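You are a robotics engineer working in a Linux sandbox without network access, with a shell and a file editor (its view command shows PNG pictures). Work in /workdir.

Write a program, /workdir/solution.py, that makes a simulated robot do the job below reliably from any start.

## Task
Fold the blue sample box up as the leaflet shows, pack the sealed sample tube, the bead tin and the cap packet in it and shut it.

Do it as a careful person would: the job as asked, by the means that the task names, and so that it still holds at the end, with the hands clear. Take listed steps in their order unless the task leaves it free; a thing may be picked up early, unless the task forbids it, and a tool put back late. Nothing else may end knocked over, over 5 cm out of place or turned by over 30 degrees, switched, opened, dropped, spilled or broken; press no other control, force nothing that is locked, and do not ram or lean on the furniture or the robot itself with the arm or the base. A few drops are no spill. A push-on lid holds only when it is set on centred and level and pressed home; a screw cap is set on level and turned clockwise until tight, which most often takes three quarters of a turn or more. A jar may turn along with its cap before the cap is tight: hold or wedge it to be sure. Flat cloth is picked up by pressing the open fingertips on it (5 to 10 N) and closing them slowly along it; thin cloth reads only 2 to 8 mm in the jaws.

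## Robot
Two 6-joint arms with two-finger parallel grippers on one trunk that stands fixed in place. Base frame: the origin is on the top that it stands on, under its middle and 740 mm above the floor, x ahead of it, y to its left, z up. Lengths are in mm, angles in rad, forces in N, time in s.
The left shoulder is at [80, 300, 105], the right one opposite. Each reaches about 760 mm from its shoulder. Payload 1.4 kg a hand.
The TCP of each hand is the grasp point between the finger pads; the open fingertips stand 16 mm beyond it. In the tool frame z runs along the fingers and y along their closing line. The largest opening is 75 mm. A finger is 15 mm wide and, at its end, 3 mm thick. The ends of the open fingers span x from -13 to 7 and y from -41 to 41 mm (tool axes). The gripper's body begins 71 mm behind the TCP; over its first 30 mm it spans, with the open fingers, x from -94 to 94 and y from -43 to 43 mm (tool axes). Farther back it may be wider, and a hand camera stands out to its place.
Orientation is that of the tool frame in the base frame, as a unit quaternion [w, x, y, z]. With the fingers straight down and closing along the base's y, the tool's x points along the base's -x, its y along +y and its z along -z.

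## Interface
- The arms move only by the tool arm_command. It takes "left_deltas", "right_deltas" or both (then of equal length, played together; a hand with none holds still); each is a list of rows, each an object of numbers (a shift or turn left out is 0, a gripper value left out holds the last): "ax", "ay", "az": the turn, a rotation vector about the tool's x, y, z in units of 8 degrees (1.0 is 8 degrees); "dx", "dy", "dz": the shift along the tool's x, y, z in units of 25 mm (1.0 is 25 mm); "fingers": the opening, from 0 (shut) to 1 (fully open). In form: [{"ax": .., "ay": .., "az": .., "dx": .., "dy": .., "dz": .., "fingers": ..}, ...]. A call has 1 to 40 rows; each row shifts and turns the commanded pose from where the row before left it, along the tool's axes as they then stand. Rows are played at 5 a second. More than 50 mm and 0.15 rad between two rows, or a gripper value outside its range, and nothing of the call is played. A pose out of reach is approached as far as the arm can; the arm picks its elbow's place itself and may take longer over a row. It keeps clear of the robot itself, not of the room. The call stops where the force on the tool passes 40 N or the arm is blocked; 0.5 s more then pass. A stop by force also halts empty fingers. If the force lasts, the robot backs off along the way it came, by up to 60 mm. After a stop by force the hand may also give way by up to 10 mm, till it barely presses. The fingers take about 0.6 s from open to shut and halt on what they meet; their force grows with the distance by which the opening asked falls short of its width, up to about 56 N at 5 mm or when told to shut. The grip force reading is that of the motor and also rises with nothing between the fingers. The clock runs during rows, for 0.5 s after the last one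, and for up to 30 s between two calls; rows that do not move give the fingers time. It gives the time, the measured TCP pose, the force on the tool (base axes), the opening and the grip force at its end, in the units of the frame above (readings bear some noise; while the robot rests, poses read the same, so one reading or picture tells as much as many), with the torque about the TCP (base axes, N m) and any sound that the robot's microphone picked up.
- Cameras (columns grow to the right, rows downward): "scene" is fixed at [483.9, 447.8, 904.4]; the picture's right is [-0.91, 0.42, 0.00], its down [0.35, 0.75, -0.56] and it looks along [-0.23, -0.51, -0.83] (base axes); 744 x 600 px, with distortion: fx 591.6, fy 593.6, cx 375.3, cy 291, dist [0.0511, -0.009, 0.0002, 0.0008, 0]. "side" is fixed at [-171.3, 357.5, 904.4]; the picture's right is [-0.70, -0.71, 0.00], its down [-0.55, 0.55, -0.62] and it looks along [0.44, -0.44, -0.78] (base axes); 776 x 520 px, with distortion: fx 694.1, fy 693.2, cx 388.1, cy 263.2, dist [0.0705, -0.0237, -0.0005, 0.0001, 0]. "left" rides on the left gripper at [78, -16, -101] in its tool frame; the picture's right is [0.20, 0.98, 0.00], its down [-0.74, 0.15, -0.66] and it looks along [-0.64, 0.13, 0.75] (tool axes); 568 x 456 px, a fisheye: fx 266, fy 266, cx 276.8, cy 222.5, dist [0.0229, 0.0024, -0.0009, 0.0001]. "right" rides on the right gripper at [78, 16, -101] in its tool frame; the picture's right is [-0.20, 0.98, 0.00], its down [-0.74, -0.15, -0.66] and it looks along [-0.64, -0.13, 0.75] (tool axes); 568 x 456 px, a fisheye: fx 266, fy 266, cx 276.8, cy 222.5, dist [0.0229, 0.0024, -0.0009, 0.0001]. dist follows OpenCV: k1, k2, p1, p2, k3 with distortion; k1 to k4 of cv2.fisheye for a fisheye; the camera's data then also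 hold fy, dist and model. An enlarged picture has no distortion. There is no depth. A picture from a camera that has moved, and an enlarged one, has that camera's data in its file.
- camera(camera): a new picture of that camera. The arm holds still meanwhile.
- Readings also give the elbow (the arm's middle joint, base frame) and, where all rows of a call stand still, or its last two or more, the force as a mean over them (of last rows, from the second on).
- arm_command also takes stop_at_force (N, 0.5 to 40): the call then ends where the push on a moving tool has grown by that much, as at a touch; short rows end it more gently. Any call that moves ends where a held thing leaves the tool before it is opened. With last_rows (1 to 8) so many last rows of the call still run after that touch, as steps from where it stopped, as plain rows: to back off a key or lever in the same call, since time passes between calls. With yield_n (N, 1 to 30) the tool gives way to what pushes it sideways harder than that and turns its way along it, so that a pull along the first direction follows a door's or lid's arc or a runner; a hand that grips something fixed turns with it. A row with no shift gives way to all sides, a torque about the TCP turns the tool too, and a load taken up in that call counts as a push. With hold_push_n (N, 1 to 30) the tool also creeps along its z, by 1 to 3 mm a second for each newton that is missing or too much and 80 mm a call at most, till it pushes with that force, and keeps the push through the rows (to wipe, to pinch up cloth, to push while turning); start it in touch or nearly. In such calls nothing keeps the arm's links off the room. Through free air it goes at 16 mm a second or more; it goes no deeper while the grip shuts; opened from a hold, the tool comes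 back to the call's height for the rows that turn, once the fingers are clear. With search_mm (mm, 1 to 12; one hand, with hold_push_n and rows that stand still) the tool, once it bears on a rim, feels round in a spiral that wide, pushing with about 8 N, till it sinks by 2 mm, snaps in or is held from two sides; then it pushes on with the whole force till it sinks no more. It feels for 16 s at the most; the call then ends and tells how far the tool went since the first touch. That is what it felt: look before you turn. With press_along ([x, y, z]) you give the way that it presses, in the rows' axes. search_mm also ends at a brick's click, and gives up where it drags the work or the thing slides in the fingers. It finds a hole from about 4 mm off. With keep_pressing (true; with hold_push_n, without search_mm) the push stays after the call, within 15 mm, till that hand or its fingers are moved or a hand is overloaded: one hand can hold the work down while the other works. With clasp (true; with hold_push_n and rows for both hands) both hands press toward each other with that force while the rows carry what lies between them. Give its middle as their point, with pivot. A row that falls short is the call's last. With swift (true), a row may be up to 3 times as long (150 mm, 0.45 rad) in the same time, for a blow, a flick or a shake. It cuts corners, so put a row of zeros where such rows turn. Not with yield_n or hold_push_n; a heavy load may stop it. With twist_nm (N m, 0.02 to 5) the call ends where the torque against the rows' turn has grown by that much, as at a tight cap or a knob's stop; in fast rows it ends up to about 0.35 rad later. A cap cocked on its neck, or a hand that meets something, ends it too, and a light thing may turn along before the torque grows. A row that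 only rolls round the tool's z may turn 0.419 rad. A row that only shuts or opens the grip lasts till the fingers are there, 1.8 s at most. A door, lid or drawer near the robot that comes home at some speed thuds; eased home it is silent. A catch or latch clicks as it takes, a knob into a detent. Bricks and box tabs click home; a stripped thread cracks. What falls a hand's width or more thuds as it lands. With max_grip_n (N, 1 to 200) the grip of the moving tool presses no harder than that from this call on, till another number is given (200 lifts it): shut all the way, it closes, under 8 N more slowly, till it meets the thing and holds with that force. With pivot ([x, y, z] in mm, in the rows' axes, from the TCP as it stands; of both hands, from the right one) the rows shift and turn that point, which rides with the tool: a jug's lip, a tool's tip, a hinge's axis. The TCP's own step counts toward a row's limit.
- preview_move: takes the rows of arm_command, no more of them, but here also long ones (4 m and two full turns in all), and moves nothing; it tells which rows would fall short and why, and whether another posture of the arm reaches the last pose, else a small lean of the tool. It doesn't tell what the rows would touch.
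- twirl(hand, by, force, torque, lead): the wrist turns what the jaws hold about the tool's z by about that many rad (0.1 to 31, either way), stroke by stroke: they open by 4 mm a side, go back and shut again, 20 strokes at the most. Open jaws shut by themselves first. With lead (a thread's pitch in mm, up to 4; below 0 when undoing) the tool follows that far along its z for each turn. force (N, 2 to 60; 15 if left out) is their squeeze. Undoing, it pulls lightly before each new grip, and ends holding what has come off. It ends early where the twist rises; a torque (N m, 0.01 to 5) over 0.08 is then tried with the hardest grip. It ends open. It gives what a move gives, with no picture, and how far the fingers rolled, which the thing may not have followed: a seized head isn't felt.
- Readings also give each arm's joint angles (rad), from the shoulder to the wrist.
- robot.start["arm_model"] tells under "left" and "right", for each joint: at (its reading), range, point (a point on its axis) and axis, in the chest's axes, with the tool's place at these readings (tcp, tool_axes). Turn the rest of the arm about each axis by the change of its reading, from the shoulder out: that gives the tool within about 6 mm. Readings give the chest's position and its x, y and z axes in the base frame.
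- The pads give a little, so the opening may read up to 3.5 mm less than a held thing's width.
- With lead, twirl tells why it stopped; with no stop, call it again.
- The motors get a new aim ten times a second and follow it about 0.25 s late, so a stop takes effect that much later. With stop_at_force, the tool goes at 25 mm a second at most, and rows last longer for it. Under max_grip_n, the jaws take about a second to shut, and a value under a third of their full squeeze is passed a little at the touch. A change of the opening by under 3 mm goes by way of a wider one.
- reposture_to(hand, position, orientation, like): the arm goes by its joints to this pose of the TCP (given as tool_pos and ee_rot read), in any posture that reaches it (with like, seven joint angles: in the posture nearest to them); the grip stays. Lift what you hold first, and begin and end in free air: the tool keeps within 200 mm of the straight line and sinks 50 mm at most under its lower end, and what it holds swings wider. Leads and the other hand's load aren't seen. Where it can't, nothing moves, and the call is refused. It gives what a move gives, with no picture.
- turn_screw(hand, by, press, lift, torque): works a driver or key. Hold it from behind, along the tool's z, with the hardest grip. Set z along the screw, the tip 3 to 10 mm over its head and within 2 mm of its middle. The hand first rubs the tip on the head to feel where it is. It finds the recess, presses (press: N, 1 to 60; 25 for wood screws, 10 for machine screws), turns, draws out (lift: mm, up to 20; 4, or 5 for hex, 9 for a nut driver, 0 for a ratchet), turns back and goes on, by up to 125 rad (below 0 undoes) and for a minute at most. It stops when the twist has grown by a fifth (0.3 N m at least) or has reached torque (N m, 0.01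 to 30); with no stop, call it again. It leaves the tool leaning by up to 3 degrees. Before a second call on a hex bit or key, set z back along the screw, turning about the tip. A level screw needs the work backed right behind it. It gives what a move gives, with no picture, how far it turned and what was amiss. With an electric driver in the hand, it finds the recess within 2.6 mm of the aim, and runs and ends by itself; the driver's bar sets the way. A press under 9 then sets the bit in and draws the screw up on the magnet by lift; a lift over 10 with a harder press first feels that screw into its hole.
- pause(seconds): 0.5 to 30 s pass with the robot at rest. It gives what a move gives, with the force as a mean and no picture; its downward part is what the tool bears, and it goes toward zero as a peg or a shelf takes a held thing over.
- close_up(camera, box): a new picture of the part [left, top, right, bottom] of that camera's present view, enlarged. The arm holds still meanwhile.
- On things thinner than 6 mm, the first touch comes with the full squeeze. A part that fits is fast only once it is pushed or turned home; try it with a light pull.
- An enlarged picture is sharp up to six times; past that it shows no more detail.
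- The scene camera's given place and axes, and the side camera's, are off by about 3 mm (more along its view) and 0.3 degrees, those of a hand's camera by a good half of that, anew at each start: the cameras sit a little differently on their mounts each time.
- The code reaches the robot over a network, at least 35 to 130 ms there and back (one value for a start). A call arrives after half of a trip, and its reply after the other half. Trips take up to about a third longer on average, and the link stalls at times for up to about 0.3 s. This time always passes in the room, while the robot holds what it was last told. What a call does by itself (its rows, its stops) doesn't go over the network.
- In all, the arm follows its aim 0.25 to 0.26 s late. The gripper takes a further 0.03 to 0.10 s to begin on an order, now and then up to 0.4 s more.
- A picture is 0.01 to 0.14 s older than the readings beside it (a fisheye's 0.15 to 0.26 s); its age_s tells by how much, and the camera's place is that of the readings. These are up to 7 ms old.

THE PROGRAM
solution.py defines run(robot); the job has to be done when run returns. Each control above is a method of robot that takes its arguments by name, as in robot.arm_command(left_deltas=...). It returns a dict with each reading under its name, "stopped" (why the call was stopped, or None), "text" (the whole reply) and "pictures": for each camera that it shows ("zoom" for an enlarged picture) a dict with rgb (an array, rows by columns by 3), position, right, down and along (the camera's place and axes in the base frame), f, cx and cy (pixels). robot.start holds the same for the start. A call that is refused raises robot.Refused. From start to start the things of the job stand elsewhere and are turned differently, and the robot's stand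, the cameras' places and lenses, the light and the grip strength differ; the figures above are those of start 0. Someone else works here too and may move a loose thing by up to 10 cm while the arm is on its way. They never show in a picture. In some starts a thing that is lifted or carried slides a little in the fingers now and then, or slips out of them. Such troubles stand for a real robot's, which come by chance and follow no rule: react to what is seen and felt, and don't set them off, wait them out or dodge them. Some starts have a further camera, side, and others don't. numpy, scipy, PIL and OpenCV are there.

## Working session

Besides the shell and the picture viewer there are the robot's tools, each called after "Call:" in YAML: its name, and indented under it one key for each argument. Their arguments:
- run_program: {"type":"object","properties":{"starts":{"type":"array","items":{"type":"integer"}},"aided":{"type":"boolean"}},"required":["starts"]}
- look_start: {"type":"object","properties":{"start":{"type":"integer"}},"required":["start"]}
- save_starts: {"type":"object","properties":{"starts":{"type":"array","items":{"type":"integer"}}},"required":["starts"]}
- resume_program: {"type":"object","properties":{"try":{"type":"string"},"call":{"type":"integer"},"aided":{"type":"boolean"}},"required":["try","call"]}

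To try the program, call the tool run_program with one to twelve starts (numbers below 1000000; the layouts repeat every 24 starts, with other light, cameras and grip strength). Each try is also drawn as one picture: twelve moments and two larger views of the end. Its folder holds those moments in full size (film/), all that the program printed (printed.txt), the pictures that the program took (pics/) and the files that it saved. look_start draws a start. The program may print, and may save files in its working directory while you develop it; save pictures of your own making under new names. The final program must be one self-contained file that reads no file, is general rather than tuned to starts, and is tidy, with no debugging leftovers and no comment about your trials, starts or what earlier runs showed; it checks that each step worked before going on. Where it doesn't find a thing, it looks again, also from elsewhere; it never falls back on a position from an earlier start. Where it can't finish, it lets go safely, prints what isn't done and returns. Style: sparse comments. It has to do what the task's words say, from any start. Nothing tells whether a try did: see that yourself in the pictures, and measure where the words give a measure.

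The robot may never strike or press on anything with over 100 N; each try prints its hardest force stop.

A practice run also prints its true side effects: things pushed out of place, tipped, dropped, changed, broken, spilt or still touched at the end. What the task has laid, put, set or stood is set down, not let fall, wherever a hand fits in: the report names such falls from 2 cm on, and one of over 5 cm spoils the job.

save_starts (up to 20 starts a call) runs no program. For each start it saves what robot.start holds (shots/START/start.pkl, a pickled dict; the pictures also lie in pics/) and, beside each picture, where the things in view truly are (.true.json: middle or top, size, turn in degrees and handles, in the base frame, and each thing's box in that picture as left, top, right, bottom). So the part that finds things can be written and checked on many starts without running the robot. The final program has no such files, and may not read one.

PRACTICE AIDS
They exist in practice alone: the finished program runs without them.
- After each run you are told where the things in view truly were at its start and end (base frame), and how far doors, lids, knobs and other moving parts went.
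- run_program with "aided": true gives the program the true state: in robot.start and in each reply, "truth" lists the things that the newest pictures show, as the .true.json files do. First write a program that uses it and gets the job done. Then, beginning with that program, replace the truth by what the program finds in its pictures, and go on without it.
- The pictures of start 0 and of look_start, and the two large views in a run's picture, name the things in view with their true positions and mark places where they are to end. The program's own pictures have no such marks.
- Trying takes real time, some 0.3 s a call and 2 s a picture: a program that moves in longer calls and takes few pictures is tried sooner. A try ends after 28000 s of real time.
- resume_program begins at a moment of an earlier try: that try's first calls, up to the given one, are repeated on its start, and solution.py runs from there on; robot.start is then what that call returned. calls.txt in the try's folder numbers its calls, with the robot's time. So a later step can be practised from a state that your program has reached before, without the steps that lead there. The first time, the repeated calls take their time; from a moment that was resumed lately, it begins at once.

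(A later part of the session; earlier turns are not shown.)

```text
truly, parts that move: blue sample box left back ear turns from 90 (shut) to 0 (open) degrees: 0 at the start, -19.1 to 161.5 on the way, 89.5 at the end; blue sample box left lid wing turns from 90 (shut) to 0 (open) degrees: 0 at the start, 0 to 156.6 on the way, 90.6 at the end; blue sample box left side turns from 90 (shut) to 0 (open) degrees: 0 at the start, 0 to 143 on the way, 89.5 at the end; blue sample box back wall turns from 90 (shut) to 0 (open) degrees: -0 at the start, -0.2 to 90.6 on the way, 87.3 at the end; blue sample box lid turns from 90 (shut) to 0 (open) degrees: 0 at the start, -0.2 to 95.1 on the way, 95.1 at the end; blue sample box lid flap turns from 90 (shut) to 0 (open) degrees: 0 at the start, 0 to 97.4 on the way, 84.4 at the end; blue sample box left front ear turns from 90 (shut) to 0 (open) degrees: -0 at the start, -19.1 to 151.3 on the way, 89.5 at the end; blue sample box right lid wing turns from 90 (shut) to 0 (open) degrees: 0 at the start, 0 to 163 on the way, 93.8 at the end

start 106: the program ran to its end; ended at 802 s after 450 calls; force stops 0; side effects: none; picture: runs/083_start106/film.png
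truly, at the start (base frame, mm): blue sample box middle [260.0, -163.0, 2.0], turned 152.0 degrees; sealed sample tube middle [202.0, 194.0, 21.0], turned 105.0 degrees; blue sample box inside top [259.0, -164.0, 3.0], turned 152.0 degrees; bead tin middle [306.0, 178.0, 18.0], turned 105.0 degrees; cap packet middle [284.0, 259.0, 18.0], turned 109.0 degrees; blue sample box left back ear middle [309.0, -290.0, 2.0], turned to 0.0 degrees (shut 90.0, open 0.0); blue sample box left side middle [351.0, -211.0, 2.0], turned to 0.0 degrees (shut 90.0, open 0.0); blue sample box left lid wing middle [259.0, -364.0, 2.0], turned to 0.0 degrees (shut 90.0, open 0.0); blue sample box left front ear middle [394.0, -128.0, 2.0], turned to -0.0 degrees (shut 90.0, open 0.0); sample board middle [251.0, 207.0, 7.0], turned 105.0 degrees; blue sample box back wall middle [218.0, -243.0, 2.0], turned to -0.0 degrees (shut 90.0, open 0.0); blue sample box lid middle [178.0, -319.0, 2.0], turned to 0.0 degrees (shut 90.0, open 0.0); blue sample box front wall middle [302.0, -82.0, 2.0], turned to -0.0 degrees (shut 90.0, open 0.0); blue sample box wall top middle [313.0, -60.0, 2.0], turned to -0.0 degrees (shut 90.0, open 0.0); blue sample box inner wall middle [325.0, -39.0, 2.0], turned to 0.0 degrees (shut 90.0, open 0.0); blue sample box lid flap middle [140.0, -391.0, 2.0], turned to 0.0 degrees (shut 90.0, open 0.0)
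truly, at the end (base frame, mm): blue sample box middle [315.0, -82.0, 2.0], turned 177.0 degrees; sealed sample tube middle [317.0, -111.0, 16.0], turned -2.0 degrees; blue sample box inside top [315.0, -83.0, 3.0], turned 177.0 degrees; bead tin middle [347.0, -63.0, 13.0], turned 12.0 degrees; cap packet middle [284.0, -58.0, 13.0], turned 86.0 degrees; green wiping cloth middle [242.0, -618.0, 19.0], its own corners [[267.0, -687.0, 1.0], [330.0, -607.0, 19.0], [292.0, -580.0, 19.0], [179.0, -700.0, 1.0]], 28% lying open; short black tube middle [111.0, 580.0, 63.0], turned 90.0 degrees; sample board middle [251.0, 207.0, 7.0], turned 105.0 degrees; blue sample box back wall middle [311.0, -152.0, 23.0], turned to 87.3 degrees (shut 90.0, open 0.0); blue sample box left back ear middle [369.0, -150.0, 23.0], turned to 89.9 degrees (shut 90.0, open 0.0); short silver tube middle [53.0, 580.0, 63.0], turned 90.0 degrees; blue sample box lid middle [314.0, -89.0, 42.0], turned to 95.1 degrees (shut 90.0, open 0.0); short black tube middle [-5.0, 580.0, 63.0], turned 90.0 degrees; blue sample box left lid wing middle [392.0, -90.0, 26.0], turned to 89.4 degrees (shut 90.0, open 0.0); blue sample box right lid wing middle [239.0, -83.0, 26.0], turned to 95.3 degrees (shut 90.0, open 0.0); blue sample box left side middle [396.0, -86.0, 23.0], turned to 89.5 degrees (shut 90.0, open 0.0)
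truly, parts that move: blue sample box left back ear turns from 90 (shut) to 0 (open) degrees: 0 at the start, -18 to 164 on the way, 89.9 at the end; blue sample box left side turns from 90 (shut) to 0 (open) degrees: 0 at the start, 0 to 142.6 on the way, 89.5 at the end; blue sample box left lid wing turns from 90 (shut) to 0 (open) degrees: 0 at the start, 0 to 157.4 on the way, 89.4 at the end; blue sample box left front ear turns from 90 (shut) to 0 (open) degrees: -0 at the start, -18 to 148.6 on the way, 89.5 at the end; blue sample box back wall turns from 90 (shut) to 0 (open) degrees: -0 at the start, -0.3 to 90.7 on the way, 87.3 at the end; blue sample box lid turns from 90 (shut) to 0 (open) degrees: 0 at the start, -0.2 to 95.1 on the way, 95.1 at the end; blue sample box front wall turns from 90 (shut) to 0 (open) degrees: -0 at the start, -0.2 to 95.5 on the way, 89.3 at the end; blue sample box wall top turns from 90 (shut) to 0 (open) degrees: -0 at the start, -0.1 to 130.9 on the way, 85.3 at the end

start 107: the program ran to its end; ended at 866 s after 460 calls; force stops 1, the hardest at 40 N; side effects: none; picture: runs/083_start107/film.png
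truly, at the start (base frame, mm): blue sample box middle [303.0, -231.0, 2.0], turned 158.0 degrees; sealed sample tube middle [355.0, 195.0, 21.0], turned -74.0 degrees; blue sample box inside top [303.0, -232.0, 3.0], turned 158.0 degrees; bead tin middle [252.0, 208.0, 18.0], turned -74.0 degrees; cap packet middle [275.0, 128.0, 18.0], turned -70.0 degrees; blue sample box left side middle [398.0, -270.0, 2.0], turned to 0.0 degrees (shut 90.0, open 0.0); blue sample box left back ear middle [364.0, -353.0, 2.0], turned to 0.0 degrees (shut 90.0, open 0.0); blue sample box left front ear middle [434.0, -184.0, 2.0], turned to -0.0 degrees (shut 90.0, open 0.0); blue sample box back wall middle [268.0, -315.0, 2.0], turned to -0.0 degrees (shut 90.0, open 0.0); sample board middle [307.0, 181.0, 7.0], turned -74.0 degrees; blue sample box left lid wing middle [321.0, -432.0, 2.0], turned to 0.0 degrees (shut 90.0, open 0.0); blue sample box front wall middle [338.0, -147.0, 2.0], turned to -0.0 degrees (shut 90.0, open 0.0); blue sample box wall top middle [347.0, -124.0, 2.0], turned to -0.0 degrees (shut 90.0, open 0.0); blue sample box lid middle [236.0, -394.0, 2.0], turned to 0.0 degrees (shut 90.0, open 0.0); blue sample box inner wall middle [357.0, -101.0, 2.0], turned to 0.0 degrees (shut 90.0, open 0.0); blue sample box right side middle [208.0, -191.0, 2.0], turned to 0.0 degrees (shut 90.0, open 0.0)
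truly, at the end (base frame, mm): blue sample box middle [295.0, -136.0, 2.0], turned 179.0 degrees; sealed sample tube middle [295.0, -170.0, 16.0], turned -1.0 degrees; blue sample box inside top [295.0, -137.0, 3.0], turned 179.0 degrees; bead tin middle [329.0, -117.0, 13.0], turned 166.0 degrees; short black tube middle [161.0, 530.0, 63.0], turned 90.0 degrees; short silver tube middle [103.0, 530.0, 63.0], turned 90.0 degrees; blue sample box back wall middle [294.0, -206.0, 23.0], turned to 87.4 degrees (shut 90.0, open 0.0); blue sample box left back ear middle [352.0, -202.0, 23.0], turned to 90.0 degrees (shut 90.0, open 0.0); blue sample box right back ear middle [237.0, -200.0, 23.0], turned to 90.0 degrees (shut 90.0, open 0.0); green wiping cloth middle [292.0, -668.0, 19.0], its own corners [[317.0, -737.0, 1.0], [380.0, -657.0, 19.0], [342.0, -630.0, 19.0], [229.0, -750.0, 1.0]], 28% lying open; short black tube middle [45.0, 530.0, 63.0], turned 90.0 degrees; sample board middle [307.0, 181.0, 7.0], turned -74.0 degrees; blue sample box lid middle [295.0, -143.0, 42.0], turned to 94.8 degrees (shut 90.0, open 0.0); blue sample box left lid wing middle [371.0, -142.0, 26.0], turned to 95.8 degrees (shut 90.0, open 0.0); blue sample box right lid wing middle [220.0, -139.0, 26.0], turned to 95.0 degrees (shut 90.0, open 0.0); blue sample box left side middle [377.0, -137.0, 23.0], turned to 89.5 degrees (shut 90.0, open 0.0)
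truly, parts that move: blue sample box left side turns from 90 (shut) to 0 (open) degrees: 0 at the start, 0 to 146.2 on the way, 89.5 at the end; blue sample box left back ear turns from 90 (shut) to 0 (open) degrees: 0 at the start, -27.8 to 158.3 on the way, 90 at the end; blue sample box left front ear turns from 90 (shut) to 0 (open) degrees: -0 at the start, -27.9 to 114.5 on the way, 89.5 at the end; blue sample box back wall turns from 90 (shut) to 0 (open) degrees: -0 at the start, -0.3 to 90.7 on the way, 87.4 at the end; blue sample box left lid wing turns from 90 (shut) to 0 (open) degrees: 0 at the start, 0 to 166 on the way, 95.8 at the end; blue sample box front wall turns from 90 (shut) to 0 (open) degrees: -0 at the start, -0.2 to 91.8 on the way, 89.4 at the end; blue sample box wall top turns from 90 (shut) to 0 (open) degrees: -0 at the start, -0 to 99 on the way, 81 at the end; blue sample box lid turns from 90 (shut) to 0 (open) degrees: 0 at the start, -0.2 to 94.8 on the way, 94.8 at the end

start 108: the program ran to its end; ended at 458 s after 227 calls; force stops 4, the hardest at 45 N; side effects: none; picture: runs/083_start108/film.png
truly, at the start (base frame, mm): blue sample box middle [309.0, -206.0, 2.0], turned -172.0 degrees; sealed sample tube middle [333.0, 35.0, 21.0], turned 164.0 degrees; blue sample box inside top [309.0, -208.0, 3.0], turned -172.0 degrees; bead tin middle [399.0, 116.0, 18.0], turned 164.0 degrees; cap packet middle [318.0, 139.0, 18.0], turned 168.0 degrees; blue sample box left back ear middle [424.0, -281.0, 2.0], turned to 0.0 degrees (shut 90.0, open 0.0); blue sample box left lid wing middle [427.0, -370.0, 2.0], turned to 0.0 degrees (shut 90.0, open 0.0); blue sample box back wall middle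 [322.0, -296.0, 2.0], turned to -0.0 degrees (shut 90.0, open 0.0); blue sample box lid middle [335.0, -381.0, 2.0], turned to 0.0 degrees (shut 90.0, open 0.0); blue sample box left side middle [411.0, -192.0, 2.0], turned to 0.0 degrees (shut 90.0, open 0.0); blue sample box lid flap middle [346.0, -461.0, 2.0], turned to 0.0 degrees (shut 90.0, open 0.0); blue sample box right back ear middle [220.0, -311.0, 2.0], turned to 0.0 degrees (shut 90.0, open 0.0); blue sample box right lid wing middle [243.0, -397.0, 2.0], turned to 0.0 degrees (shut 90.0, open 0.0); blue sample box left front ear middle [398.0, -100.0, 2.0], turned to -0.0 degrees (shut 90.0, open 0.0); blue sample box right side middle [207.0, -221.0, 2.0], turned to 0.0 degrees (shut 90.0, open 0.0); blue sample box front wall middle [296.0, -117.0, 2.0], turned to -0.0 degrees (shut 90.0, open 0.0)
truly, at the end (base frame, mm): blue sample box middle [349.0, -227.0, 2.0], turned 165.0 degrees; sealed sample tube middle [333.0, 35.0, 21.0], turned 164.0 degrees; blue sample box inside top [349.0, -229.0, 3.0], turned 165.0 degrees; bead tin middle [399.0, 116.0, 18.0], turned 164.0 degrees; cap packet middle [318.0, 139.0, 18.0], turned 168.0 degrees; blue sample box lid middle [305.0, -398.0, 2.0], turned to 0.0 degrees (shut 90.0, open 0.0); blue sample box lid flap middle [285.0, -476.0, 2.0], turned to 0.0 degrees (shut 90.0, open 0.0); blue sample box left lid wing middle [394.0, -424.0, 2.0], turned to 0.2 degrees (shut 90.0, open 0.0); blue sample box right lid wing middle [214.0, -377.0, 2.0], turned to 0.3 degrees (shut 90.0, open 0.0); blue sample box back wall middle [326.0, -315.0, 2.0], turned to 0.1 degrees (shut 90.0, open 0.0); blue sample box left back ear middle [410.0, -336.0, 22.0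], turned to -5.5 degrees (shut 90.0, open 0.0); blue sample box right back ear middle [242.0, -293.0, 22.0], turned to -6.0 degrees (shut 90.0, open 0.0); short black tube middle [161.0, 530.0, 63.0], turned 90.0 degrees; short silver tube middle [103.0, 530.0, 63.0], turned 90.0 degrees; blue sample box left side middle [431.0, -249.0, 23.0], turned to 82.1 degrees (shut 90.0, open 0.0); blue sample box right side middle [267.0, -206.0, 23.0], turned to 82.6 degrees (shut 90.0, open 0.0)
truly, parts that move: blue sample box left back ear turns from 90 (shut) to 0 (open) degrees: 0 at the start, -21.3 to 0.3 on the way, -5.5 at the end; blue sample box left lid wing turns from 90 (shut) to 0 (open) degrees: 0 at the start, 0 to 0.3 on the way, 0.2 at the end; blue sample box back wall turns from 90 (shut) to 0 (open) degrees: -0 at the start, -0.1 to 0.2 on the way, 0.1 at the end; blue sample box lid turns from 90 (shut) to 0 (open) degrees: 0 at the start, -0.1 to 0.1 on the way, 0 at the end; blue sample box left side turns from 90 (shut) to 0 (open) degrees: 0 at the start, 0 to 143.8 on the way, 82.1 at the end; blue sample box lid flap turns from 90 (shut) to 0 (open) degrees: 0 at the start, 0 to 0 on the way, 0 at the end; blue sample box right back ear turns from 90 (shut) to 0 (open) degrees: 0 at the start, -21.8 to 0.4 on the way, -6 at the end; blue sample box right lid wing turns from 90 (shut) to 0 (open) degrees: 0 at the start, 0 to 0.3 on the way, 0.3 at the end
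Stopped because a pose was out of reach. Not done: turning the ears in, bending the rim, locking the front wall, raising the wings, raising the flap, raising the back wall, packing, shutting the lid.

start 110: the program ran to its end; ended at 807 s after 437 calls; force stops 0; side effects: none; picture: runs/083_start110/film.png
truly, at the start (base frame, mm): blue sample box middle [201.0, -184.0, 2.0], turned -2.0 degrees; sealed sample tube middle [368.0, 276.0, 21.0], turned -70.0 degrees; blue sample box inside top [201.0, -182.0, 3.0], turned -2.0 degrees; bead tin middle [263.0, 282.0, 18.0], turned -70.0 degrees; cap packet middle [292.0, 203.0, 18.0], turned -66.0 degrees; sample board middle [320.0, 258.0, 7.0], turned -70.0 degrees; blue sample box right front ear middle [300.0, -281.0, 2.0], turned to -0.0 degrees (shut 90.0, open 0.0); blue sample box right side middle [304.0, -188.0, 2.0], turned to 0.0 degrees (shut 90.0, open 0.0); blue sample box wall top middle [197.0, -299.0, 2.0], turned to -0.0 degrees (shut 90.0, open 0.0); blue sample box front wall middle [198.0, -274.0, 2.0], turned to -0.0 degrees (shut 90.0, open 0.0); blue sample box inner wall middle [196.0, -324.0, 2.0], turned to 0.0 degrees (shut 90.0, open 0.0); blue sample box right back ear middle [308.0, -98.0, 2.0], turned to 0.0 degrees (shut 90.0, open 0.0); blue sample box back wall middle [205.0, -93.0, 2.0], turned to -0.0 degrees (shut 90.0, open 0.0); green wiping cloth middle [292.0, -568.0, 19.0], its own corners [[317.0, -637.0, 1.0], [380.0, -557.0, 19.0], [342.0, -530.0, 19.0], [229.0, -650.0, 1.0]], 28% lying open; blue sample box lid flap middle [212.0, 73.0, 2.0], turned to 0.0 degrees (shut 90.0, open 0.0); blue sample box right lid wing middle [302.0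, -9.0, 2.0], turned to 0.0 degrees (shut 90.0, open 0.0)
truly, at the end (base frame, mm): blue sample box middle [304.0, -100.0, 2.0], turned 178.0 degrees; blue sample box inside top [304.0, -102.0, 3.0], turned 178.0 degrees; cap packet middle [273.0, -79.0, 13.0], turned -92.0 degrees; green wiping cloth middle [292.0, -568.0, 19.0], its own corners [[317.0, -637.0, 1.0], [380.0, -557.0, 19.0], [342.0, -530.0, 19.0], [229.0, -650.0, 1.0]], 28% lying open; sample board middle [320.0, 258.0, 7.0], turned -70.0 degrees; short black tube middle [161.0, 630.0, 63.0], turned 90.0 degrees; blue sample box back wall middle [302.0, -171.0, 23.0], turned to 87.3 degrees (shut 90.0, open 0.0); blue sample box left back ear middle [359.0, -168.0, 23.0], turned to 89.6 degrees (shut 90.0, open 0.0); blue sample box right back ear middle [245.0, -165.0, 23.0], turned to 89.6 degrees (shut 90.0, open 0.0); yellow wiping cloth middle [58.0, -564.0, 16.0], its own corners [[148.0, -546.0, 12.0], [113.0, -472.0, 1.0], [15.0, -482.0, 2.0], [31.0, -664.0, 1.0]], 36% lying open; blue sample box lid middle [304.0, -107.0, 42.0], turned to 95.1 degrees (shut 90.0, open 0.0); blue sample box left lid wing middle [379.0, -108.0, 26.0], turned to 95.1 degrees (shut 90.0, open 0.0); blue sample box right lid wing middle [228.0, -103.0, 26.0], turned to 95.7 degrees (shut 90.0, open 0.0); blue sample box left side middle [386.0, -103.0, 23.0], turned to 89.5 degrees (shut 90.0, open 0.0); blue sample box right side middle [222.0, -98.0, 23.0], turned to 89.5 degrees (shut 90.0, open 0.0); blue sample box wall top middle [306.0, -34.0, 45.0], turned to 86.7 degrees (shut 90.0, open 0.0)
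truly, parts that move: blue sample box right front ear turns from 90 (shut) to 0 (open) degrees: -0 at the start, -24.3 to 146.1 on the way, 89.5 at the end; blue sample box right side turns from 90 (shut) to 0 (open) degrees: 0 at the start, 0 to 144.8 on the way, 89.5 at the end; blue sample box wall top turns from 90 (shut) to 0 (open) degrees: -0 at the start, -0.1 to 125.9 on the way, 86.7 at the end; blue sample box front wall turns from 90 (shut) to 0 (open) degrees: -0 at the start, -0.2 to 92.5 on the way, 89.3 at the end; blue sample box inner wall turns from 90 (shut) to 0 (open) degrees: 0 at the start, 0 to 97.1 on the way, 92.4 at the end; blue sample box right back ear turns from 90 (shut) to 0 (open) degrees: 0 at the start, -24.2 to 160.7 on the way, 89.6 at the end; blue sample box back wall turns from 90 (shut) to 0 (open) degrees: -0 at the start, -0.7 to 90.6 on the way, 87.3 at the end; blue sample box lid flap turns from 90 (shut) to 0 (open) degrees: 0 at the start, 0 to 99.5 on the way, 84.4 at the end

start 111: the program ran to its end; ended at 953 s after 505 calls; force stops 1, the hardest at 40 N; side effects: none; picture: runs/083_start111/film.png
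truly, at the start (base frame, mm): blue sample box middle [297.0, -230.0, 2.0], turned -141.0 degrees; sealed sample tube middle [279.0, 116.0, 21.0], turned -93.0 degrees; blue sample box inside top [298.0, -232.0, 3.0], turned -141.0 degrees; bead tin middle [186.0, 164.0, 18.0], turned -93.0 degrees; cap packet middle [181.0, 80.0, 18.0], turned -89.0 degrees; blue sample box back wall middle [354.0, -301.0, 2.0], turned to -0.0 degrees (shut 90.0, open 0.0); blue sample box lid middle [408.0, -367.0, 2.0], turned to -0.0 degrees (shut 90.0, open 0.0); blue sample box left back ear middle [433.0, -235.0, 2.0], turned to 0.0 degrees (shut 90.0, open 0.0); blue sample box left lid wing middle [482.0, -310.0, 2.0], turned to 0.0 degrees (shut 90.0, open 0.0); blue sample box left side middle [376.0, -165.0, 2.0], turned to 0.0 degrees (shut 90.0, open 0.0); blue sample box right back ear middle [274.0, -365.0, 2.0], turned to 0.0 degrees (shut 90.0, open 0.0); blue sample box right lid wing middle [338.0, -428.0, 2.0], turned to 0.0 degrees (shut 90.0, open 0.0); blue sample box lid flap middle [459.0, -429.0, 2.0], turned to 0.0 degrees (shut 90.0, open 0.0); blue sample box right side middle [217.0, -296.0, 2.0], turned to 0.0 degrees (shut 90.0, open 0.0); blue sample box front wall middle [239.0, -160.0, 2.0], turned to -0.0 degrees (shut 90.0, open 0.0); blue sample box left front ear middle [317.0, -93.0, 2.0], turned to -0.0 degrees (shut 90.0, open 0.0)
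truly, at the end (base frame, mm): blue sample box middle [336.0, -157.0, 2.0], turned 164.0 degrees; sealed sample tube middle [323.0, -183.0, 16.0], turned 164.0 degrees; blue sample box inside top [335.0, -158.0, 3.0], turned 164.0 degrees; bead tin middle [375.0, -147.0, 13.0], turned -139.0 degrees; cap packet middle [312.0, -131.0, 13.0], turned -106.0 degrees; short black tube middle [161.0, 530.0, 63.0], turned 90.0 degrees; blue sample box back wall middle [316.0, -224.0, 23.0], turned to 87.3 degrees (shut 90.0, open 0.0); blue sample box left back ear middle [373.0, -236.0, 23.0], turned to 89.6 degrees (shut 90.0, open 0.0); short silver tube middle [103.0, 530.0, 63.0], turned 90.0 degrees; blue sample box right back ear middle [262.0, -204.0, 23.0], turned to 89.6 degrees (shut 90.0, open 0.0); green wiping cloth middle [292.0, -668.0, 19.0], its own corners [[317.0, -737.0, 1.0], [380.0, -657.0, 19.0], [342.0, -630.0, 19.0], [229.0, -750.0, 1.0]], 28% lying open; blue sample box lid middle [334.0, -163.0, 42.0], turned to 95.1 degrees (shut 90.0, open 0.0); short black tube middle [45.0, 530.0, 63.0], turned 90.0 degrees; blue sample box left lid wing middle [407.0, -182.0, 26.0], turned to 95.4 degrees (shut 90.0, open 0.0); blue sample box left side middle [414.0, -179.0, 23.0], turned to 89.5 degrees (shut 90.0, open 0.0); blue sample box right lid wing middle [261.0, -141.0, 26.0], turned to 93.0 degrees (shut 90.0, open 0.0)
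truly, parts that move: blue sample box back wall turns from 90 (shut) to 0 (open) degrees: -0 at the start, -0.3 to 91.1 on the way, 87.3 at the end; blue sample box lid turns from 90 (shut) to 0 (open) degrees: -0 at the start, -0.2 to 95.1 on the way, 95.1 at the end; blue sample box left back ear turns from 90 (shut) to 0 (open) degrees: 0 at the start, -16.4 to 161.9 on the way, 89.6 at the end; blue sample box left lid wing turns from 90 (shut) to 0 (open) degrees: 0 at the start, 0 to 164.1 on the way, 95.4 at the end; blue sample box left side turns from 90 (shut) to 0 (open) degrees: 0 at the start, 0 to 141.9 on the way, 89.5 at the end; blue sample box right back ear turns from 90 (shut) to 0 (open) degrees: 0 at the start, -15.1 to 156.3 on the way, 89.6 at the end; blue sample box right lid wing turns from 90 (shut) to 0 (open) degrees: 0 at the start, 0 to 160.9 on the way, 93 at the end; blue sample box lid flap turns from 90 (shut) to 0 (open) degrees: 0 at the start, 0 to 98.4 on the way, 84.4 at the end

start 116: the program ran to its end; ended at 1043 s after 577 calls; force stops 2, the hardest at 40 N; side effects: none; picture: runs/083_start116/film.png
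truly, at the start (base frame, mm): blue sample box middle [228.0, -243.0, 2.0], turned -142.0 degrees; sealed sample tube middle [283.0, 31.0, 21.0], turned -111.0 degrees; blue sample box inside top [229.0, -244.0, 3.0], turned -142.0 degrees; bead tin middle [209.0, 104.0, 18.0], turned -111.0 degrees; cap packet middle [179.0, 26.0, 18.0], turned -107.0 degrees; blue sample box left lid wing middle [412.0, -326.0, 2.0], turned to 0.0 degrees (shut 90.0, open 0.0); blue sample box left back ear middle [365.0, -250.0, 2.0], turned to 0.0 degrees (shut 90.0, open 0.0); blue sample box lid middle [337.0, -382.0, 2.0], turned to 0.0 degrees (shut 90.0, open 0.0); blue sample box back wall middle [284.0, -314.0, 2.0], turned to -0.0 degrees (shut 90.0, open 0.0); blue sample box lid flap middle [387.0, -445.0, 2.0], turned to 0.0 degrees (shut 90.0, open 0.0); blue sample box left side middle [309.0, -179.0, 2.0], turned to 0.0 degrees (shut 90.0, open 0.0); blue sample box right lid wing middle [266.0, -441.0, 2.0], turned to 0.0 degrees (shut 90.0, open 0.0); blue sample box right back ear middle [203.0, -377.0, 2.0], turned to 0.0 degrees (shut 90.0, open 0.0); blue sample box left front ear middle [252.0, -106.0, 2.0], turned to -0.0 degrees (shut 90.0, open 0.0); blue sample box right side middle [147.0, -307.0, 2.0], turned to 0.0 degrees (shut 90.0, open 0.0); blue sample box front wall middle [172.0, -172.0, 2.0], turned to -0.0 degrees (shut 90.0, open 0.0)
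truly, at the end (base frame, mm): blue sample box middle [334.0, -166.0, 2.0], turned 164.0 degrees; sealed sample tube middle [324.0, -191.0, 16.0], turned 163.0 degrees; blue sample box inside top [333.0, -168.0, 3.0], turned 164.0 degrees; bead tin middle [369.0, -153.0, 13.0], turned 173.0 degrees; cap packet middle [309.0, -133.0, 13.0], turned -106.0 degrees; short black tube middle [161.0, 530.0, 63.0], turned 90.0 degrees; blue sample box back wall middle [314.0, -233.0, 23.0], turned to 88.1 degrees (shut 90.0, open 0.0); blue sample box left back ear middle [370.0, -245.0, 23.0], turned to 90.9 degrees (shut 90.0, open 0.0); short silver tube middle [103.0, 530.0, 63.0], turned 90.0 degrees; blue sample box right back ear middle [260.0, -213.0, 23.0], turned to 90.9 degrees (shut 90.0, open 0.0); blue sample box lid middle [332.0, -172.0, 42.0], turned to 94.2 degrees (shut 90.0, open 0.0); green wiping cloth middle [292.0, -668.0, 19.0], its own corners [[317.0, -737.0, 1.0], [380.0, -657.0, 19.0], [342.0, -630.0, 19.0], [229.0, -750.0, 1.0]], 28% lying open; blue sample box left lid wing middle [407.0, -193.0, 26.0], turned to 87.5 degrees (shut 90.0, open 0.0); short black tube middle [45.0, 530.0, 63.0], turned 90.0 degrees; blue sample box left side middle [412.0, -189.0, 23.0], turned to 89.5 degrees (shut 90.0, open 0.0); blue sample box right lid wing middle [259.0, -149.0, 26.0], turned to 92.1 degrees (shut 90.0, open 0.0)
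truly, parts that move: blue sample box left lid wing turns from 90 (shut) to 0 (open) degrees: 0 at the start, 0 to 149.6 on the way, 87.5 at the end; blue sample box left back ear turns from 90 (shut) to 0 (open) degrees: 0 at the start, -17.4 to 161.6 on the way, 90.9 at the end; blue sample box lid turns from 90 (shut) to 0 (open) degrees: 0 at the start, -0.2 to 94.2 on the way, 94.2 at the end; blue sample box back wall turns from 90 (shut) to 0 (open) degrees: -0 at the start, -0.5 to 90.7 on the way, 88.1 at the end; blue sample box lid flap turns from 90 (shut) to 0 (open) degrees: 0 at the start, 0 to 100.6 on the way, 85.4 at the end; blue sample box left side turns from 90 (shut) to 0 (open) degrees: 0 at the start, 0 to 142.4 on the way, 89.5 at the end; blue sample box right lid wing turns from 90 (shut) to 0 (open) degrees: 0 at the start, 0 to 162.3 on the way, 92.1 at the end; blue sample box right back ear turns from 90 (shut) to 0 (open) degrees: 0 at the start, -21.8 to 161 on the way, 90.9 at the end

start 120: the program ran to its end; ended at 1021 s after 559 calls; force stops 1, the hardest at 40 N; side effects: none; picture: runs/083_start120/film.png
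truly, at the start (base frame, mm): blue sample box middle [228.0, -192.0, 2.0], turned 176.0 degrees; sealed sample tube middle [299.0, 214.0, 21.0], turned -21.0 degrees; blue sample box inside top [228.0, -194.0, 3.0], turned 176.0 degrees; bead tin middle [225.0, 140.0, 18.0], turned -21.0 degrees; cap packet middle [304.0, 109.0, 18.0], turned -17.0 degrees; blue sample box left back ear middle [324.0, -289.0, 2.0], turned to 0.0 degrees (shut 90.0, open 0.0); blue sample box left lid wing middle [308.0, -377.0, 2.0], turned to 0.0 degrees (shut 90.0, open 0.0); blue sample box left side middle [331.0, -199.0, 2.0], turned to 0.0 degrees (shut 90.0, open 0.0); sample board middle [281.0, 167.0, 7.0], turned -21.0 degrees; blue sample box back wall middle [222.0, -283.0, 2.0], turned to -0.0 degrees (shut 90.0, open 0.0); blue sample box lid middle [216.0, -368.0, 2.0], turned to 0.0 degrees (shut 90.0, open 0.0); blue sample box left front ear middle [337.0, -107.0, 2.0], turned to -0.0 degrees (shut 90.0, open 0.0); blue sample box lid flap middle [210.0, -449.0, 2.0], turned to 0.0 degrees (shut 90.0, open 0.0); blue sample box front wall middle [235.0, -101.0, 2.0], turned to -0.0 degrees (shut 90.0, open 0.0); blue sample box wall top middle [236.0, -77.0, 2.0], turned to -0.0 degrees (shut 90.0, open 0.0); blue sample box right back ear middle [119.0, -275.0, 2.0], turned to 0.0 degrees (shut 90.0, open 0.0)
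truly, at the end (base frame, mm): blue sample box middle [299.0, -141.0, 2.0], turned 177.0 degrees; sealed sample tube middle [293.0, -177.0, 16.0], turned -3.0 degrees; blue sample box inside top [299.0, -143.0, 3.0], turned 177.0 degrees; bead tin middle [329.0, -131.0, 13.0], turned -54.0 degrees; cap packet middle [269.0, -121.0, 13.0], turned -92.0 degrees; short black tube middle [161.0, 530.0, 63.0], turned 90.0 degrees; short silver tube middle [103.0, 530.0, 63.0], turned 90.0 degrees; blue sample box back wall middle [295.0, -211.0, 23.0], turned to 88.3 degrees (shut 90.0, open 0.0); blue sample box left back ear middle [352.0, -209.0, 23.0], turned to 92.3 degrees (shut 90.0, open 0.0); green wiping cloth middle [292.0, -668.0, 19.0], its own corners [[317.0, -737.0, 1.0], [380.0, -657.0, 19.0], [342.0, -630.0, 19.0], [229.0, -750.0, 1.0]], 28% lying open; short black tube middle [45.0, 530.0, 63.0], turned 90.0 degrees; blue sample box lid middle [299.0, -148.0, 42.0], turned to 94.0 degrees (shut 90.0, open 0.0); sample board middle [281.0, 167.0, 7.0], turned -21.0 degrees; blue sample box left lid wing middle [376.0, -150.0, 26.0], turned to 87.5 degrees (shut 90.0, open 0.0); blue sample box left side middle [380.0, -146.0, 23.0], turned to 89.5 degrees (shut 90.0, open 0.0); blue sample box right side middle [217.0, -137.0, 23.0], turned to 89.6 degrees (shut 90.0, open 0.0)
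truly, parts that move: blue sample box left back ear turns from 90 (shut) to 0 (open) degrees: 0 at the start, -12.2 to 163.2 on the way, 92.3 at the end; blue sample box left lid wing turns from 90 (shut) to 0 (open) degrees: 0 at the start, 0 to 148.3 on the way, 87.5 at the end; blue sample box left side turns from 90 (shut) to 0 (open) degrees: 0 at the start, 0 to 140.2 on the way, 89.5 at the end; blue sample box back wall turns from 90 (shut) to 0 (open) degrees: -0 at the start, -0.3 to 90.9 on the way, 88.3 at the end; blue sample box lid turns from 90 (shut) to 0 (open) degrees: 0 at the start, -0.2 to 94 on the way, 94 at the end; blue sample box left front ear turns from 90 (shut) to 0 (open) degrees: -0 at the start, -12.2 to 141.1 on the way, 89.5 at the end; blue sample box lid flap turns from 90 (shut) to 0 (open) degrees: 0 at the start, 0 to 101.2 on the way, 85.7 at the end; blue sample box front wall turns from 90 (shut) to 0 (open) degrees: -0 at the start, -0.3 to 97.6 on the way, 89.4 at the end

start 123: the program ran to its end; ended at 997 s after 577 calls; force stops 2, the hardest at 42 N; side effects: none; picture: runs/083_start123/film.png
truly, at the start (base frame, mm): blue sample box middle [65.0, 150.0, 2.0], turned -93.0 degrees; sealed sample tube middle [206.0, -123.0, 21.0], turned -94.0 degrees; blue sample box inside top [66.0, 150.0, 3.0], turned -93.0 degrees; bead tin middle [115.0, -75.0, 18.0], turned -94.0 degrees; cap packet middle [109.0, -158.0, 18.0], turned -90.0 degrees; box leaflet middle [510.0, 190.0, 133.0], turned -103.0 degrees; blue sample box left lid wing middle [249.0, 232.0, 2.0], turned to 0.0 degrees (shut 90.0, open 0.0); blue sample box lid flap middle [321.0, 135.0, 2.0], turned to 0.0 degrees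 (shut 90.0, open 0.0); blue sample box lid middle [241.0, 140.0, 2.0], turned to 0.0 degrees (shut 90.0, open 0.0); blue sample box left back ear middle [161.0, 248.0, 2.0], turned to 0.0 degrees (shut 90.0, open 0.0); short black tube middle [421.0, -580.0, 63.0], turned -90.0 degrees; short black tube middle [363.0, -580.0, 63.0], turned -90.0 degrees; short black tube middle [305.0, -580.0, 63.0], turned -90.0 degrees; blue sample box back wall middle [155.0, 145.0, 2.0], turned to -0.0 degrees (shut 90.0, open 0.0); blue sample box right lid wing middle [238.0, 47.0, 2.0], turned to 0.0 degrees (shut 90.0, open 0.0); sample board middle [157.0, -119.0, 7.0], turned -94.0 degrees
truly, at the end (base frame, mm): blue sample box middle [298.0, 108.0, 2.0], turned -1.0 degrees; sealed sample tube middle [295.0, 139.0, 16.0], turned -1.0 degrees; blue sample box inside top [298.0, 110.0, 3.0], turned -1.0 degrees; bead tin middle [292.0, -50.0, 10.0], turned 55.0 degrees; cap packet middle [109.0, -158.0, 18.0], turned -90.0 degrees; short black tube middle [305.0, -580.0, 63.0], turned -90.0 degrees; short silver tube middle [247.0, -580.0, 63.0], turned -90.0 degrees; short black tube middle [363.0, -580.0, 63.0], turned -90.0 degrees; short black tube middle [189.0, -580.0, 63.0], turned -90.0 degrees; short black tube middle [421.0, -580.0, 63.0], turned -90.0 degrees; sample board middle [157.0, -119.0, 7.0], turned -94.0 degrees; filler carriage middle [365.0, -700.0, 182.0], slid to 0.0 (shut 0.0, open 407.0); filler tool head middle [311.0, -700.0, 249.0], slid to 0.0 (shut 0.0, open 40.0); blue sample box left front ear middle [242.0, 43.0, 24.0], turned to 89.5 degrees (shut 90.0, open 0.0); blue sample box left side middle [216.0, 110.0, 23.0], turned to 88.6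 degrees (shut 90.0, open 0.0); blue sample box wall top middle [297.0, 42.0, 45.0], turned to 80.8 degrees (shut 90.0, open 0.0)
truly, parts that move: blue sample box left lid wing turns from 90 (shut) to 0 (open) degrees: 0 at the start, 0 to 166.3 on the way, 97.3 at the end; blue sample box lid flap turns from 90 (shut) to 0 (open) degrees: 0 at the start, 0 to 101.8 on the way, 57.3 at the end; blue sample box lid turns from 90 (shut) to 0 (open) degrees: 0 at the start, -0.3 to 1 on the way, 0.7 at the end; blue sample box left back ear turns from 90 (shut) to 0 (open) degrees: 0 at the start, -16 to 158.9 on the way, 90.8 at the end; blue sample box back wall turns from 90 (shut) to 0 (open) degrees: -0 at the start, -0.2 to 90.7 on the way, 42.3 at the end; blue sample box right lid wing turns from 90 (shut) to 0 (open) degrees: 0 at the start, 0 to 167.8 on the way, 97.1 at the end; blue sample box right back ear turns from 90 (shut) to 0 (open) degrees: 0 at the start, -26.8 to 164.8 on the way, 93.4 at the end; blue sample box right side turns from 90 (shut) to 0 (open) degrees: 0 at the start, 0 to 148 on the way, 88.6 at the end
Stopped because a pose was out of reach. Not done: packing, shutting the lid.

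start 124: the program ran to its end; ended at 1016 s after 510 calls; force stops 1, the hardest at 40 N; side effects: none; picture: runs/083_start124/film.png
truly, at the start (base frame, mm): blue sample box middle [73.0, 145.0, 2.0], turned -89.0 degrees; sealed sample tube middle [211.0, -125.0, 21.0], turned -1.0 degrees; bead tin middle [168.0, -219.0, 18.0], turned -1.0 degrees; cap packet middle [252.0, -220.0, 18.0], turned 3.0 degrees; blue sample box left lid wing middle [250.0, 241.0, 2.0], turned to 0.0 degrees (shut 90.0, open 0.0); blue sample box lid flap middle [330.0, 150.0, 2.0], turned to 0.0 degrees (shut 90.0, open 0.0); blue sample box lid middle [249.0, 148.0, 2.0], turned to -0.0 degrees (shut 90.0, open 0.0); sample board middle [211.0, -175.0, 7.0], turned -1.0 degrees; box leaflet middle [535.0, 71.0, 133.0], turned -98.0 degrees; blue sample box left back ear middle [161.0, 249.0, 2.0], turned to 0.0 degrees (shut 90.0, open 0.0); yellow wiping cloth middle [342.0, 564.0, 16.0], its own corners [[252.0, 546.0, 12.0], [287.0, 472.0, 1.0], [385.0, 482.0, 2.0], [369.0, 664.0, 1.0]], 36% lying open; blue sample box back wall middle [164.0, 147.0, 2.0], turned to -0.0 degrees (shut 90.0, open 0.0); blue sample box right lid wing middle [254.0, 55.0, 2.0], turned to 0.0 degrees (shut 90.0, open 0.0); short black tube middle [413.0, -630.0, 63.0], turned -90.0 degrees; short black tube middle [355.0, -630.0, 63.0], turned -90.0 degrees; short black tube middle [471.0, -630.0, 63.0], turned -90.0 degrees
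truly, at the end (base frame, mm): blue sample box middle [304.0, 91.0, 2.0], turned 4.0 degrees; sealed sample tube middle [302.0, 116.0, 16.0], turned 4.0 degrees; blue sample box inside top [304.0, 93.0, 3.0], turned 4.0 degrees; bead tin middle [272.0, 70.0, 13.0], turned 94.0 degrees; cap packet middle [337.0, 74.0, 13.0], turned -86.0 degrees; yellow wiping cloth middle [342.0, 564.0, 16.0], its own corners [[252.0, 546.0, 12.0], [287.0, 472.0, 1.0], [385.0, 482.0, 2.0], [369.0, 664.0, 1.0]], 36% lying open; short silver tube middle [297.0, -630.0, 63.0], turned -90.0 degrees; short black tube middle [239.0, -630.0, 63.0], turned -90.0 degrees; short black tube middle [355.0, -630.0, 63.0], turned -90.0 degrees; short black tube middle [413.0, -630.0, 63.0], turned -90.0 degrees; green wiping cloth middle [108.0, 568.0, 19.0], its own corners [[83.0, 637.0, 1.0], [20.0, 557.0, 19.0], [58.0, 530.0, 19.0], [171.0, 650.0, 1.0]], 28% lying open; short black tube middle [471.0, -630.0, 63.0], turned -90.0 degrees; blue sample box back wall middle [299.0, 161.0, 23.0], turned to 87.3 degrees (shut 90.0, open 0.0); sample board middle [208.0, -175.0, 7.0], turned 0.0 degrees; blue sample box right back ear middle [356.0, 161.0, 23.0], turned to 89.7 degrees (shut 90.0, open 0.0); blue sample box left back ear middle [242.0, 153.0, 23.0], turned to 89.7 degrees (shut 90.0, open 0.0)
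truly, parts that move: blue sample box left lid wing turns from 90 (shut) to 0 (open) degrees: 0 at the start, 0 to 164.9 on the way, 92.5 at the end; blue sample box lid flap turns from 90 (shut) to 0 (open) degrees: 0 at the start, 0 to 100.6 on the way, 84 at the end; blue sample box lid turns from 90 (shut) to 0 (open) degrees: -0 at the start, -0.3 to 95.1 on the way, 95.1 at the end; blue sample box left back ear turns from 90 (shut) to 0 (open) degrees: 0 at the start, -16 to 157.8 on the way, 89.7 at the end; blue sample box back wall turns from 90 (shut) to 0 (open) degrees: -0 at the start, -0.3 to 90.6 on the way, 87.3 at the end; blue sample box right lid wing turns from 90 (shut) to 0 (open) degrees: 0 at the start, 0 to 163.7 on the way, 94.1 at the end; blue sample box right back ear turns from 90 (shut) to 0 (open) degrees: 0 at the start, -18.1 to 159.4 on the way, 89.7 at the end; blue sample box right side turns from 90 (shut) to 0 (open) degrees: 0 at the start, 0 to 144.6 on the way, 89.6 at the end
```

```bash
cd /workdir && cat src/d_rig.py && tail -n 30 runs/083_start108/calls.txt | cut -c1-220; tail -n 40 runs/083_start123/calls.txt | cut -c1-220
```

```text
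# ---------------------------------------------------------------- moving and looking

def tool(pointing, camera_side):
    z = unit(vec(*pointing))
    y = unit(np.cross(z, camera_side))
    return np.stack([np.cross(y, z), y, z], 1)


def between(a, b, t):
    return Pose(a.p + (b.p - a.p) * t, a.R @ exp(log(a.R.T @ b.R) * t), a.opening + (b.opening - a.opening) * t,
                a.load + (b.load - a.load) * t)


class Rig:
    """Moves the fingertips through true poses and keeps the belief up to date."""

    def __init__(self, robot):
        self.robot, self.belief, self.reply = robot, Belief(), robot.start
        self.cameras = {n: robot.start["pictures"][n] for n in ("scene", "side") if n in robot.start["pictures"]}
        self.told = {h: self.read(h) for h in SIGN}
        self.moved, self.adrift, self.clicked = set(), set(), False
        self.barred = {h: [] for h in SIGN}

    def read(self, hand):
        R = from_quat(self.reply[hand + "_ee_rot"])
        return Pose(vec(*self.reply[hand + "_tool_pos"]) + TIP * R[:, 2], R, self.reply[hand + "_opening"])

    def truly(self, hand, pose):
        return Pose(*self.belief.true_chain(hand, pose.p, pose.R)[2:], pose.opening, pose.load)

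    def actual(self, hand):
        return self.truly(hand, self.read(hand))

    def aim(self, hand):
        return self.truly(hand, self.told[hand])

    def force(self, hand):
        return vec(*self.reply[hand + "_force"])

    def ease(self, hand, p, R):
        """As ease, but also shuns the poses where this arm has fallen short."""
        margin = ease(hand, p, R)
        for pose in self.barred[hand]:
            apart = np.linalg.norm(p - pose.p, axis=-1) / 200 + np.linalg.norm(R - pose.R, axis=(-2, -1)) / 4
            margin = np.minimum(margin, apart - 0.12)
        return margin

    def path(self, hand, goals, speed=220.0, start=None):
        """One pose for each row, from the present aim through the goals."""
        poses, last = [], start or self.aim(hand)
        for goal in goals:
            if goal.p[2] > 50 and not goal.load.any() and joints_for(hand, goal.p, goal.R)[1] < 0.06:
                goal = feasible(hand, goal)
            swing = np.linalg.norm(log(last.R.T @ goal.R))
            told_swing = np.linalg.norm(log(leaning(hand, last).R.T @ leaning(hand, goal).R))
            count = max(1, int(np.ceil(max(np.linalg.norm(goal.p - last.p) * 5 / speed,
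                                           swing / min(0.125, speed / 500), told_swing / 0.135,
                                           np.abs(goal.load - last.load)[:3].max() / 8) - 1e-6)))
            poses += [between(last, goal, (k + 1) / count) for k in range(count)]
            last = goal
        return poses

    def row(self, hand, pose):
        told = Pose(*self.belief.reading_for(hand, pose.p, pose.R), pose.opening, pose.load)
        old, new = leaning(hand, self.told[hand]), leaning(hand, told)
        self.told[hand] = told
        shift = old.R.T @ (new.p - TIP * new.R[:, 2] - old.p + TIP * old.R[:, 2]) / 25
        values = [*shift, *np.degrees(log(old.R.T @ new.R)) / 8, np.clip(pose.opening / FULL, 0, 1)]
        return dict(zip(("dx", "dy", "dz", "ax", "ay", "az", "fingers"), map(float, values)))

    def play(self, paths, carrying=False, **options):
        """Plays lists of poses, one for each hand. Card that slips out of the fingers ends it only if it is carried."""
        count = max(map(len, paths.values()))
        for first in range(0, count, 40):
            before = dict(self.told)
            rows = {hand + "_deltas": [self.row(hand, poses[min(k, len(poses) - 1)])
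                                       for k in range(first, min(count, first + 40))] for hand, poses in paths.items()}
            try:
                self.reply = self.robot.arm_command(**rows, **options)
            except self.robot.Refused as refusal:
                self.told = before
                raise Trouble(str(refusal)) from None
            self.moved |= set(paths)
            stop, text = self.reply["stopped"], self.reply["text"]
            self.listen()
            if stop or "out of reach" in text:
                holding = {hand: self.aim(hand) for hand in SIGN if hand not in paths and self.told[hand].load.any()}
                self.adrift |= set(SIGN if stop else paths)
                for hand in self.adrift:
                    self.told[hand] = self.read(hand).opened(self.told[hand].opening)
                    if hand + " hand out of reach" in text and "other arm" not in text:
                        self.barred[hand].append(self.actual(hand))
                slip = re.search(r"row (\d+).*left the tool", stop or "")
                if carrying or not slip:
                    raise (Slip if slip else Bump if stop else Trouble)(stop or "a pose was out of reach")
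                for hand, pose in holding.items():
                    self.go(hand, pose)
                done = first + int(slip[1])
                return self.play({hand: self.path(hand, poses[done:] or poses[-1:]) for hand, poses in paths.items()}, **options)
        for hand, poses in paths.items():
            # a stop leaves the arm's own aim unknown till the hand hangs free again
            astray = np.linalg.norm(self.read(hand).p - self.told[hand].p) > 4.5 and np.linalg.norm(self.force(hand)) < 4
            if (astray or hand in self.adrift) and poses[-1].p[2] > 52 and not poses[-1].load.any():
                self.told[hand] = self.read(hand).opened(self.told[hand].opening)
                self.adrift.discard(hand)

    def go(self, hand, *goals, speed=220.0, **options):
        return self.play({hand: self.path(hand, goals, speed)}, **options)

    def together(self, goals, speed):
        """Both hands go through their goals in step."""
        paths = {hand: [self.aim(hand)] for hand in goals}
        for stage in zip(*goals.values()):
            count = max(len(self.path(hand, [goal], speed, paths[hand][-1])) for hand, goal in zip(goals, stage))
            for hand, goal in zip(goals, stage):
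                paths[hand] += [between(paths[hand][-1], goal, (k + 1) / count) for k in range(count)]
        return self.play({hand: poses[1:] for hand, poses in paths.items()})

    def crossing(self, hand, goal, height, body, extra=0.0):
        """Poses that go up, over whatever of the box is in the way and down, the wrist turning as its joints allow."""
        ends = [feasible(hand, pose.shifted((max(0, height - pose.p[2]) + extra) * Z)) for pose in (self.aim(hand), goal)]
        first, last = (joints_for(hand, end.p, end.R)[0] for end in ends)
        poses = []
        for t in np.linspace(0, 1, 2 + int(np.abs(last - first).max() / 0.11)):
            p, R = chain(hand, first + (last - first) * t)[2:]
            line = between(*ends, t)
            poses.append(feasible(hand, Pose(vec(p[0], p[1], max(p[2], line.p[2])), R, line.opening)))
        card = card_points(self.belief.frames())[::2]
        points = np.vstack([pose.p + body @ pose.R.T for pose in poses])[:, None]
        lack = np.where(np.linalg.norm(points[..., :2] - card[:, :2], axis=2) < 24, card[:, 2] + 15 - points[..., 2], 0).max()
        return self.crossing(hand, goal, height, body, lack) if lack > 3 and not extra else poses + [goal]

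    def travel(self, hand, goal, height=70.0, load=None):
        """Crosses to the goal; a load is given by its corners in the tool's axes."""
        body = UNDERSIDE if load is None else np.vstack([UNDERSIDE, load])
        return self.go(hand, *self.crossing(hand, goal, height, body), speed=220 if load is None else 150, carrying=load is not None)

    def reaches(self, hand, goal):
        """Asks the robot whether the hand could come down on a pose."""
        before = self.told[hand]
        rows = [self.row(hand, pose) for pose in self.crossing(hand, goal.shifted(50 * Z), 60, UNDERSIDE)[::-3][::-1] + [goal]]
        self.told[hand] = before
        try:
            text = self.robot.preview_move(**{hand + "_deltas": rows})["text"]
        except self.robot.Refused:
            return True
        return "other arm" in text or not re.search(rf"fall short: row [\d, ]*\b{len(rows)} \(", text)

    def on_box(self, *poses):
        return [pose.placed(*self.belief.frames()["floor"]) for pose in poses]

    def wait(self, seconds):
        self.reply = self.robot.pause(seconds=seconds)
        self.listen()

    def listen(self):
        self.clicked |= bool(re.search("heard: .*click", self.reply["text"]))

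    def picture(self, camera, box=None):
        if box is None:
            pic = self.robot.camera(camera=camera)["pictures"][camera]
        else:
            pic = self.robot.close_up(camera=camera, box=[int(v) for v in box])["pictures"]["zoom"]
        for hand in self.moved:
            self.belief.assume((hand, "play"), 0, PLAY)
        self.moved = set()
        return dict(pic, camera=camera, grippers={h: self.read(h) for h in SIGN})

    def close_up(self, camera, points):
        whole = dict(self.cameras[camera], camera=camera)
        uv = project(*self.belief.view(whole), np.asarray(points))
        height, width = whole["rgb"].shape[:2]
        low, high = np.maximum(uv.min(0) - 8, 0), np.minimum(uv.max(0) + 8, [width, height])
        return self.picture(camera, [*low, *high] if (high - low).min() > 20 else None)

    def box_corners(self, names=NAMES):
        frames = self.belief.frames()
        return np.vstack([SLABS[n].corners @ frames[n][0].T + frames[n][1] for n in names])

    def pictures(self, *cameras):
        corners = self.box_corners()
        corners = np.vstack([corners - 10, corners + 10, corners + 45 * Z])
        return [self.picture(c) if c in SIGN else self.close_up(c, corners)
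                for c in cameras if c in SIGN or c in self.cameras]
198 383.8 s arm_command
199 385.6 s arm_command
200 387.4 s arm_command
201 389.2 s arm_command
202 395.2 s arm_command
203 399.8 s arm_command
204 402.5 s arm_command
205 402.5 s camera
206 402.6 s close_up
207 402.6 s close_up
208 408.2 s arm_command
209 414.0 s arm_command
210 414.1 s camera
211 415.3 s arm_command
212 416.8 s arm_command
213 418.7 s arm_command
214 420.5 s arm_command
215 421.3 s arm_command
216 425.9 s arm_command
217 426.9 s arm_command
218 432.8 s arm_command
219 435.3 s arm_command
220 435.4 s camera
221 435.5 s close_up
222 435.5 s close_up
223 441.6 s arm_command
224 446.8 s arm_command
225 448.6 s arm_command
226 453.6 s arm_command
227 458.2 s arm_command
538 955.0 s arm_command
539 956.1 s arm_command
540 957.3 s arm_command
541 958.5 s arm_command
542 959.3 s arm_command
543 960.4 s arm_command
544 961.5 s arm_command
545 962.7 s arm_command
546 963.8 s arm_command
547 964.7 s arm_command
548 965.8 s arm_command
549 966.9 s arm_command
550 968.1 s arm_command
551 969.2 s arm_command
552 970.0 s arm_command
553 971.1 s arm_command
554 972.3 s arm_command
555 973.5 s arm_command
556 974.6 s arm_command
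557 975.4 s arm_command
558 976.6 s arm_command
559 977.8 s arm_command
560 978.9 s arm_command
561 980.1 s arm_command
562 980.9 s arm_command
563 982.0 s arm_command
564 983.2 s arm_command
565 984.3 s arm_command
566 985.5 s arm_command
567 986.3 s arm_command
568 987.4 s arm_command
569 988.5 s arm_command
570 989.7 s arm_command
571 990.8 s arm_command
572 991.6 s arm_command
573 992.7 s arm_command
574 993.9 s arm_command
575 995.0 s arm_command
576 996.2 s arm_command
577 997.0 s arm_command
```

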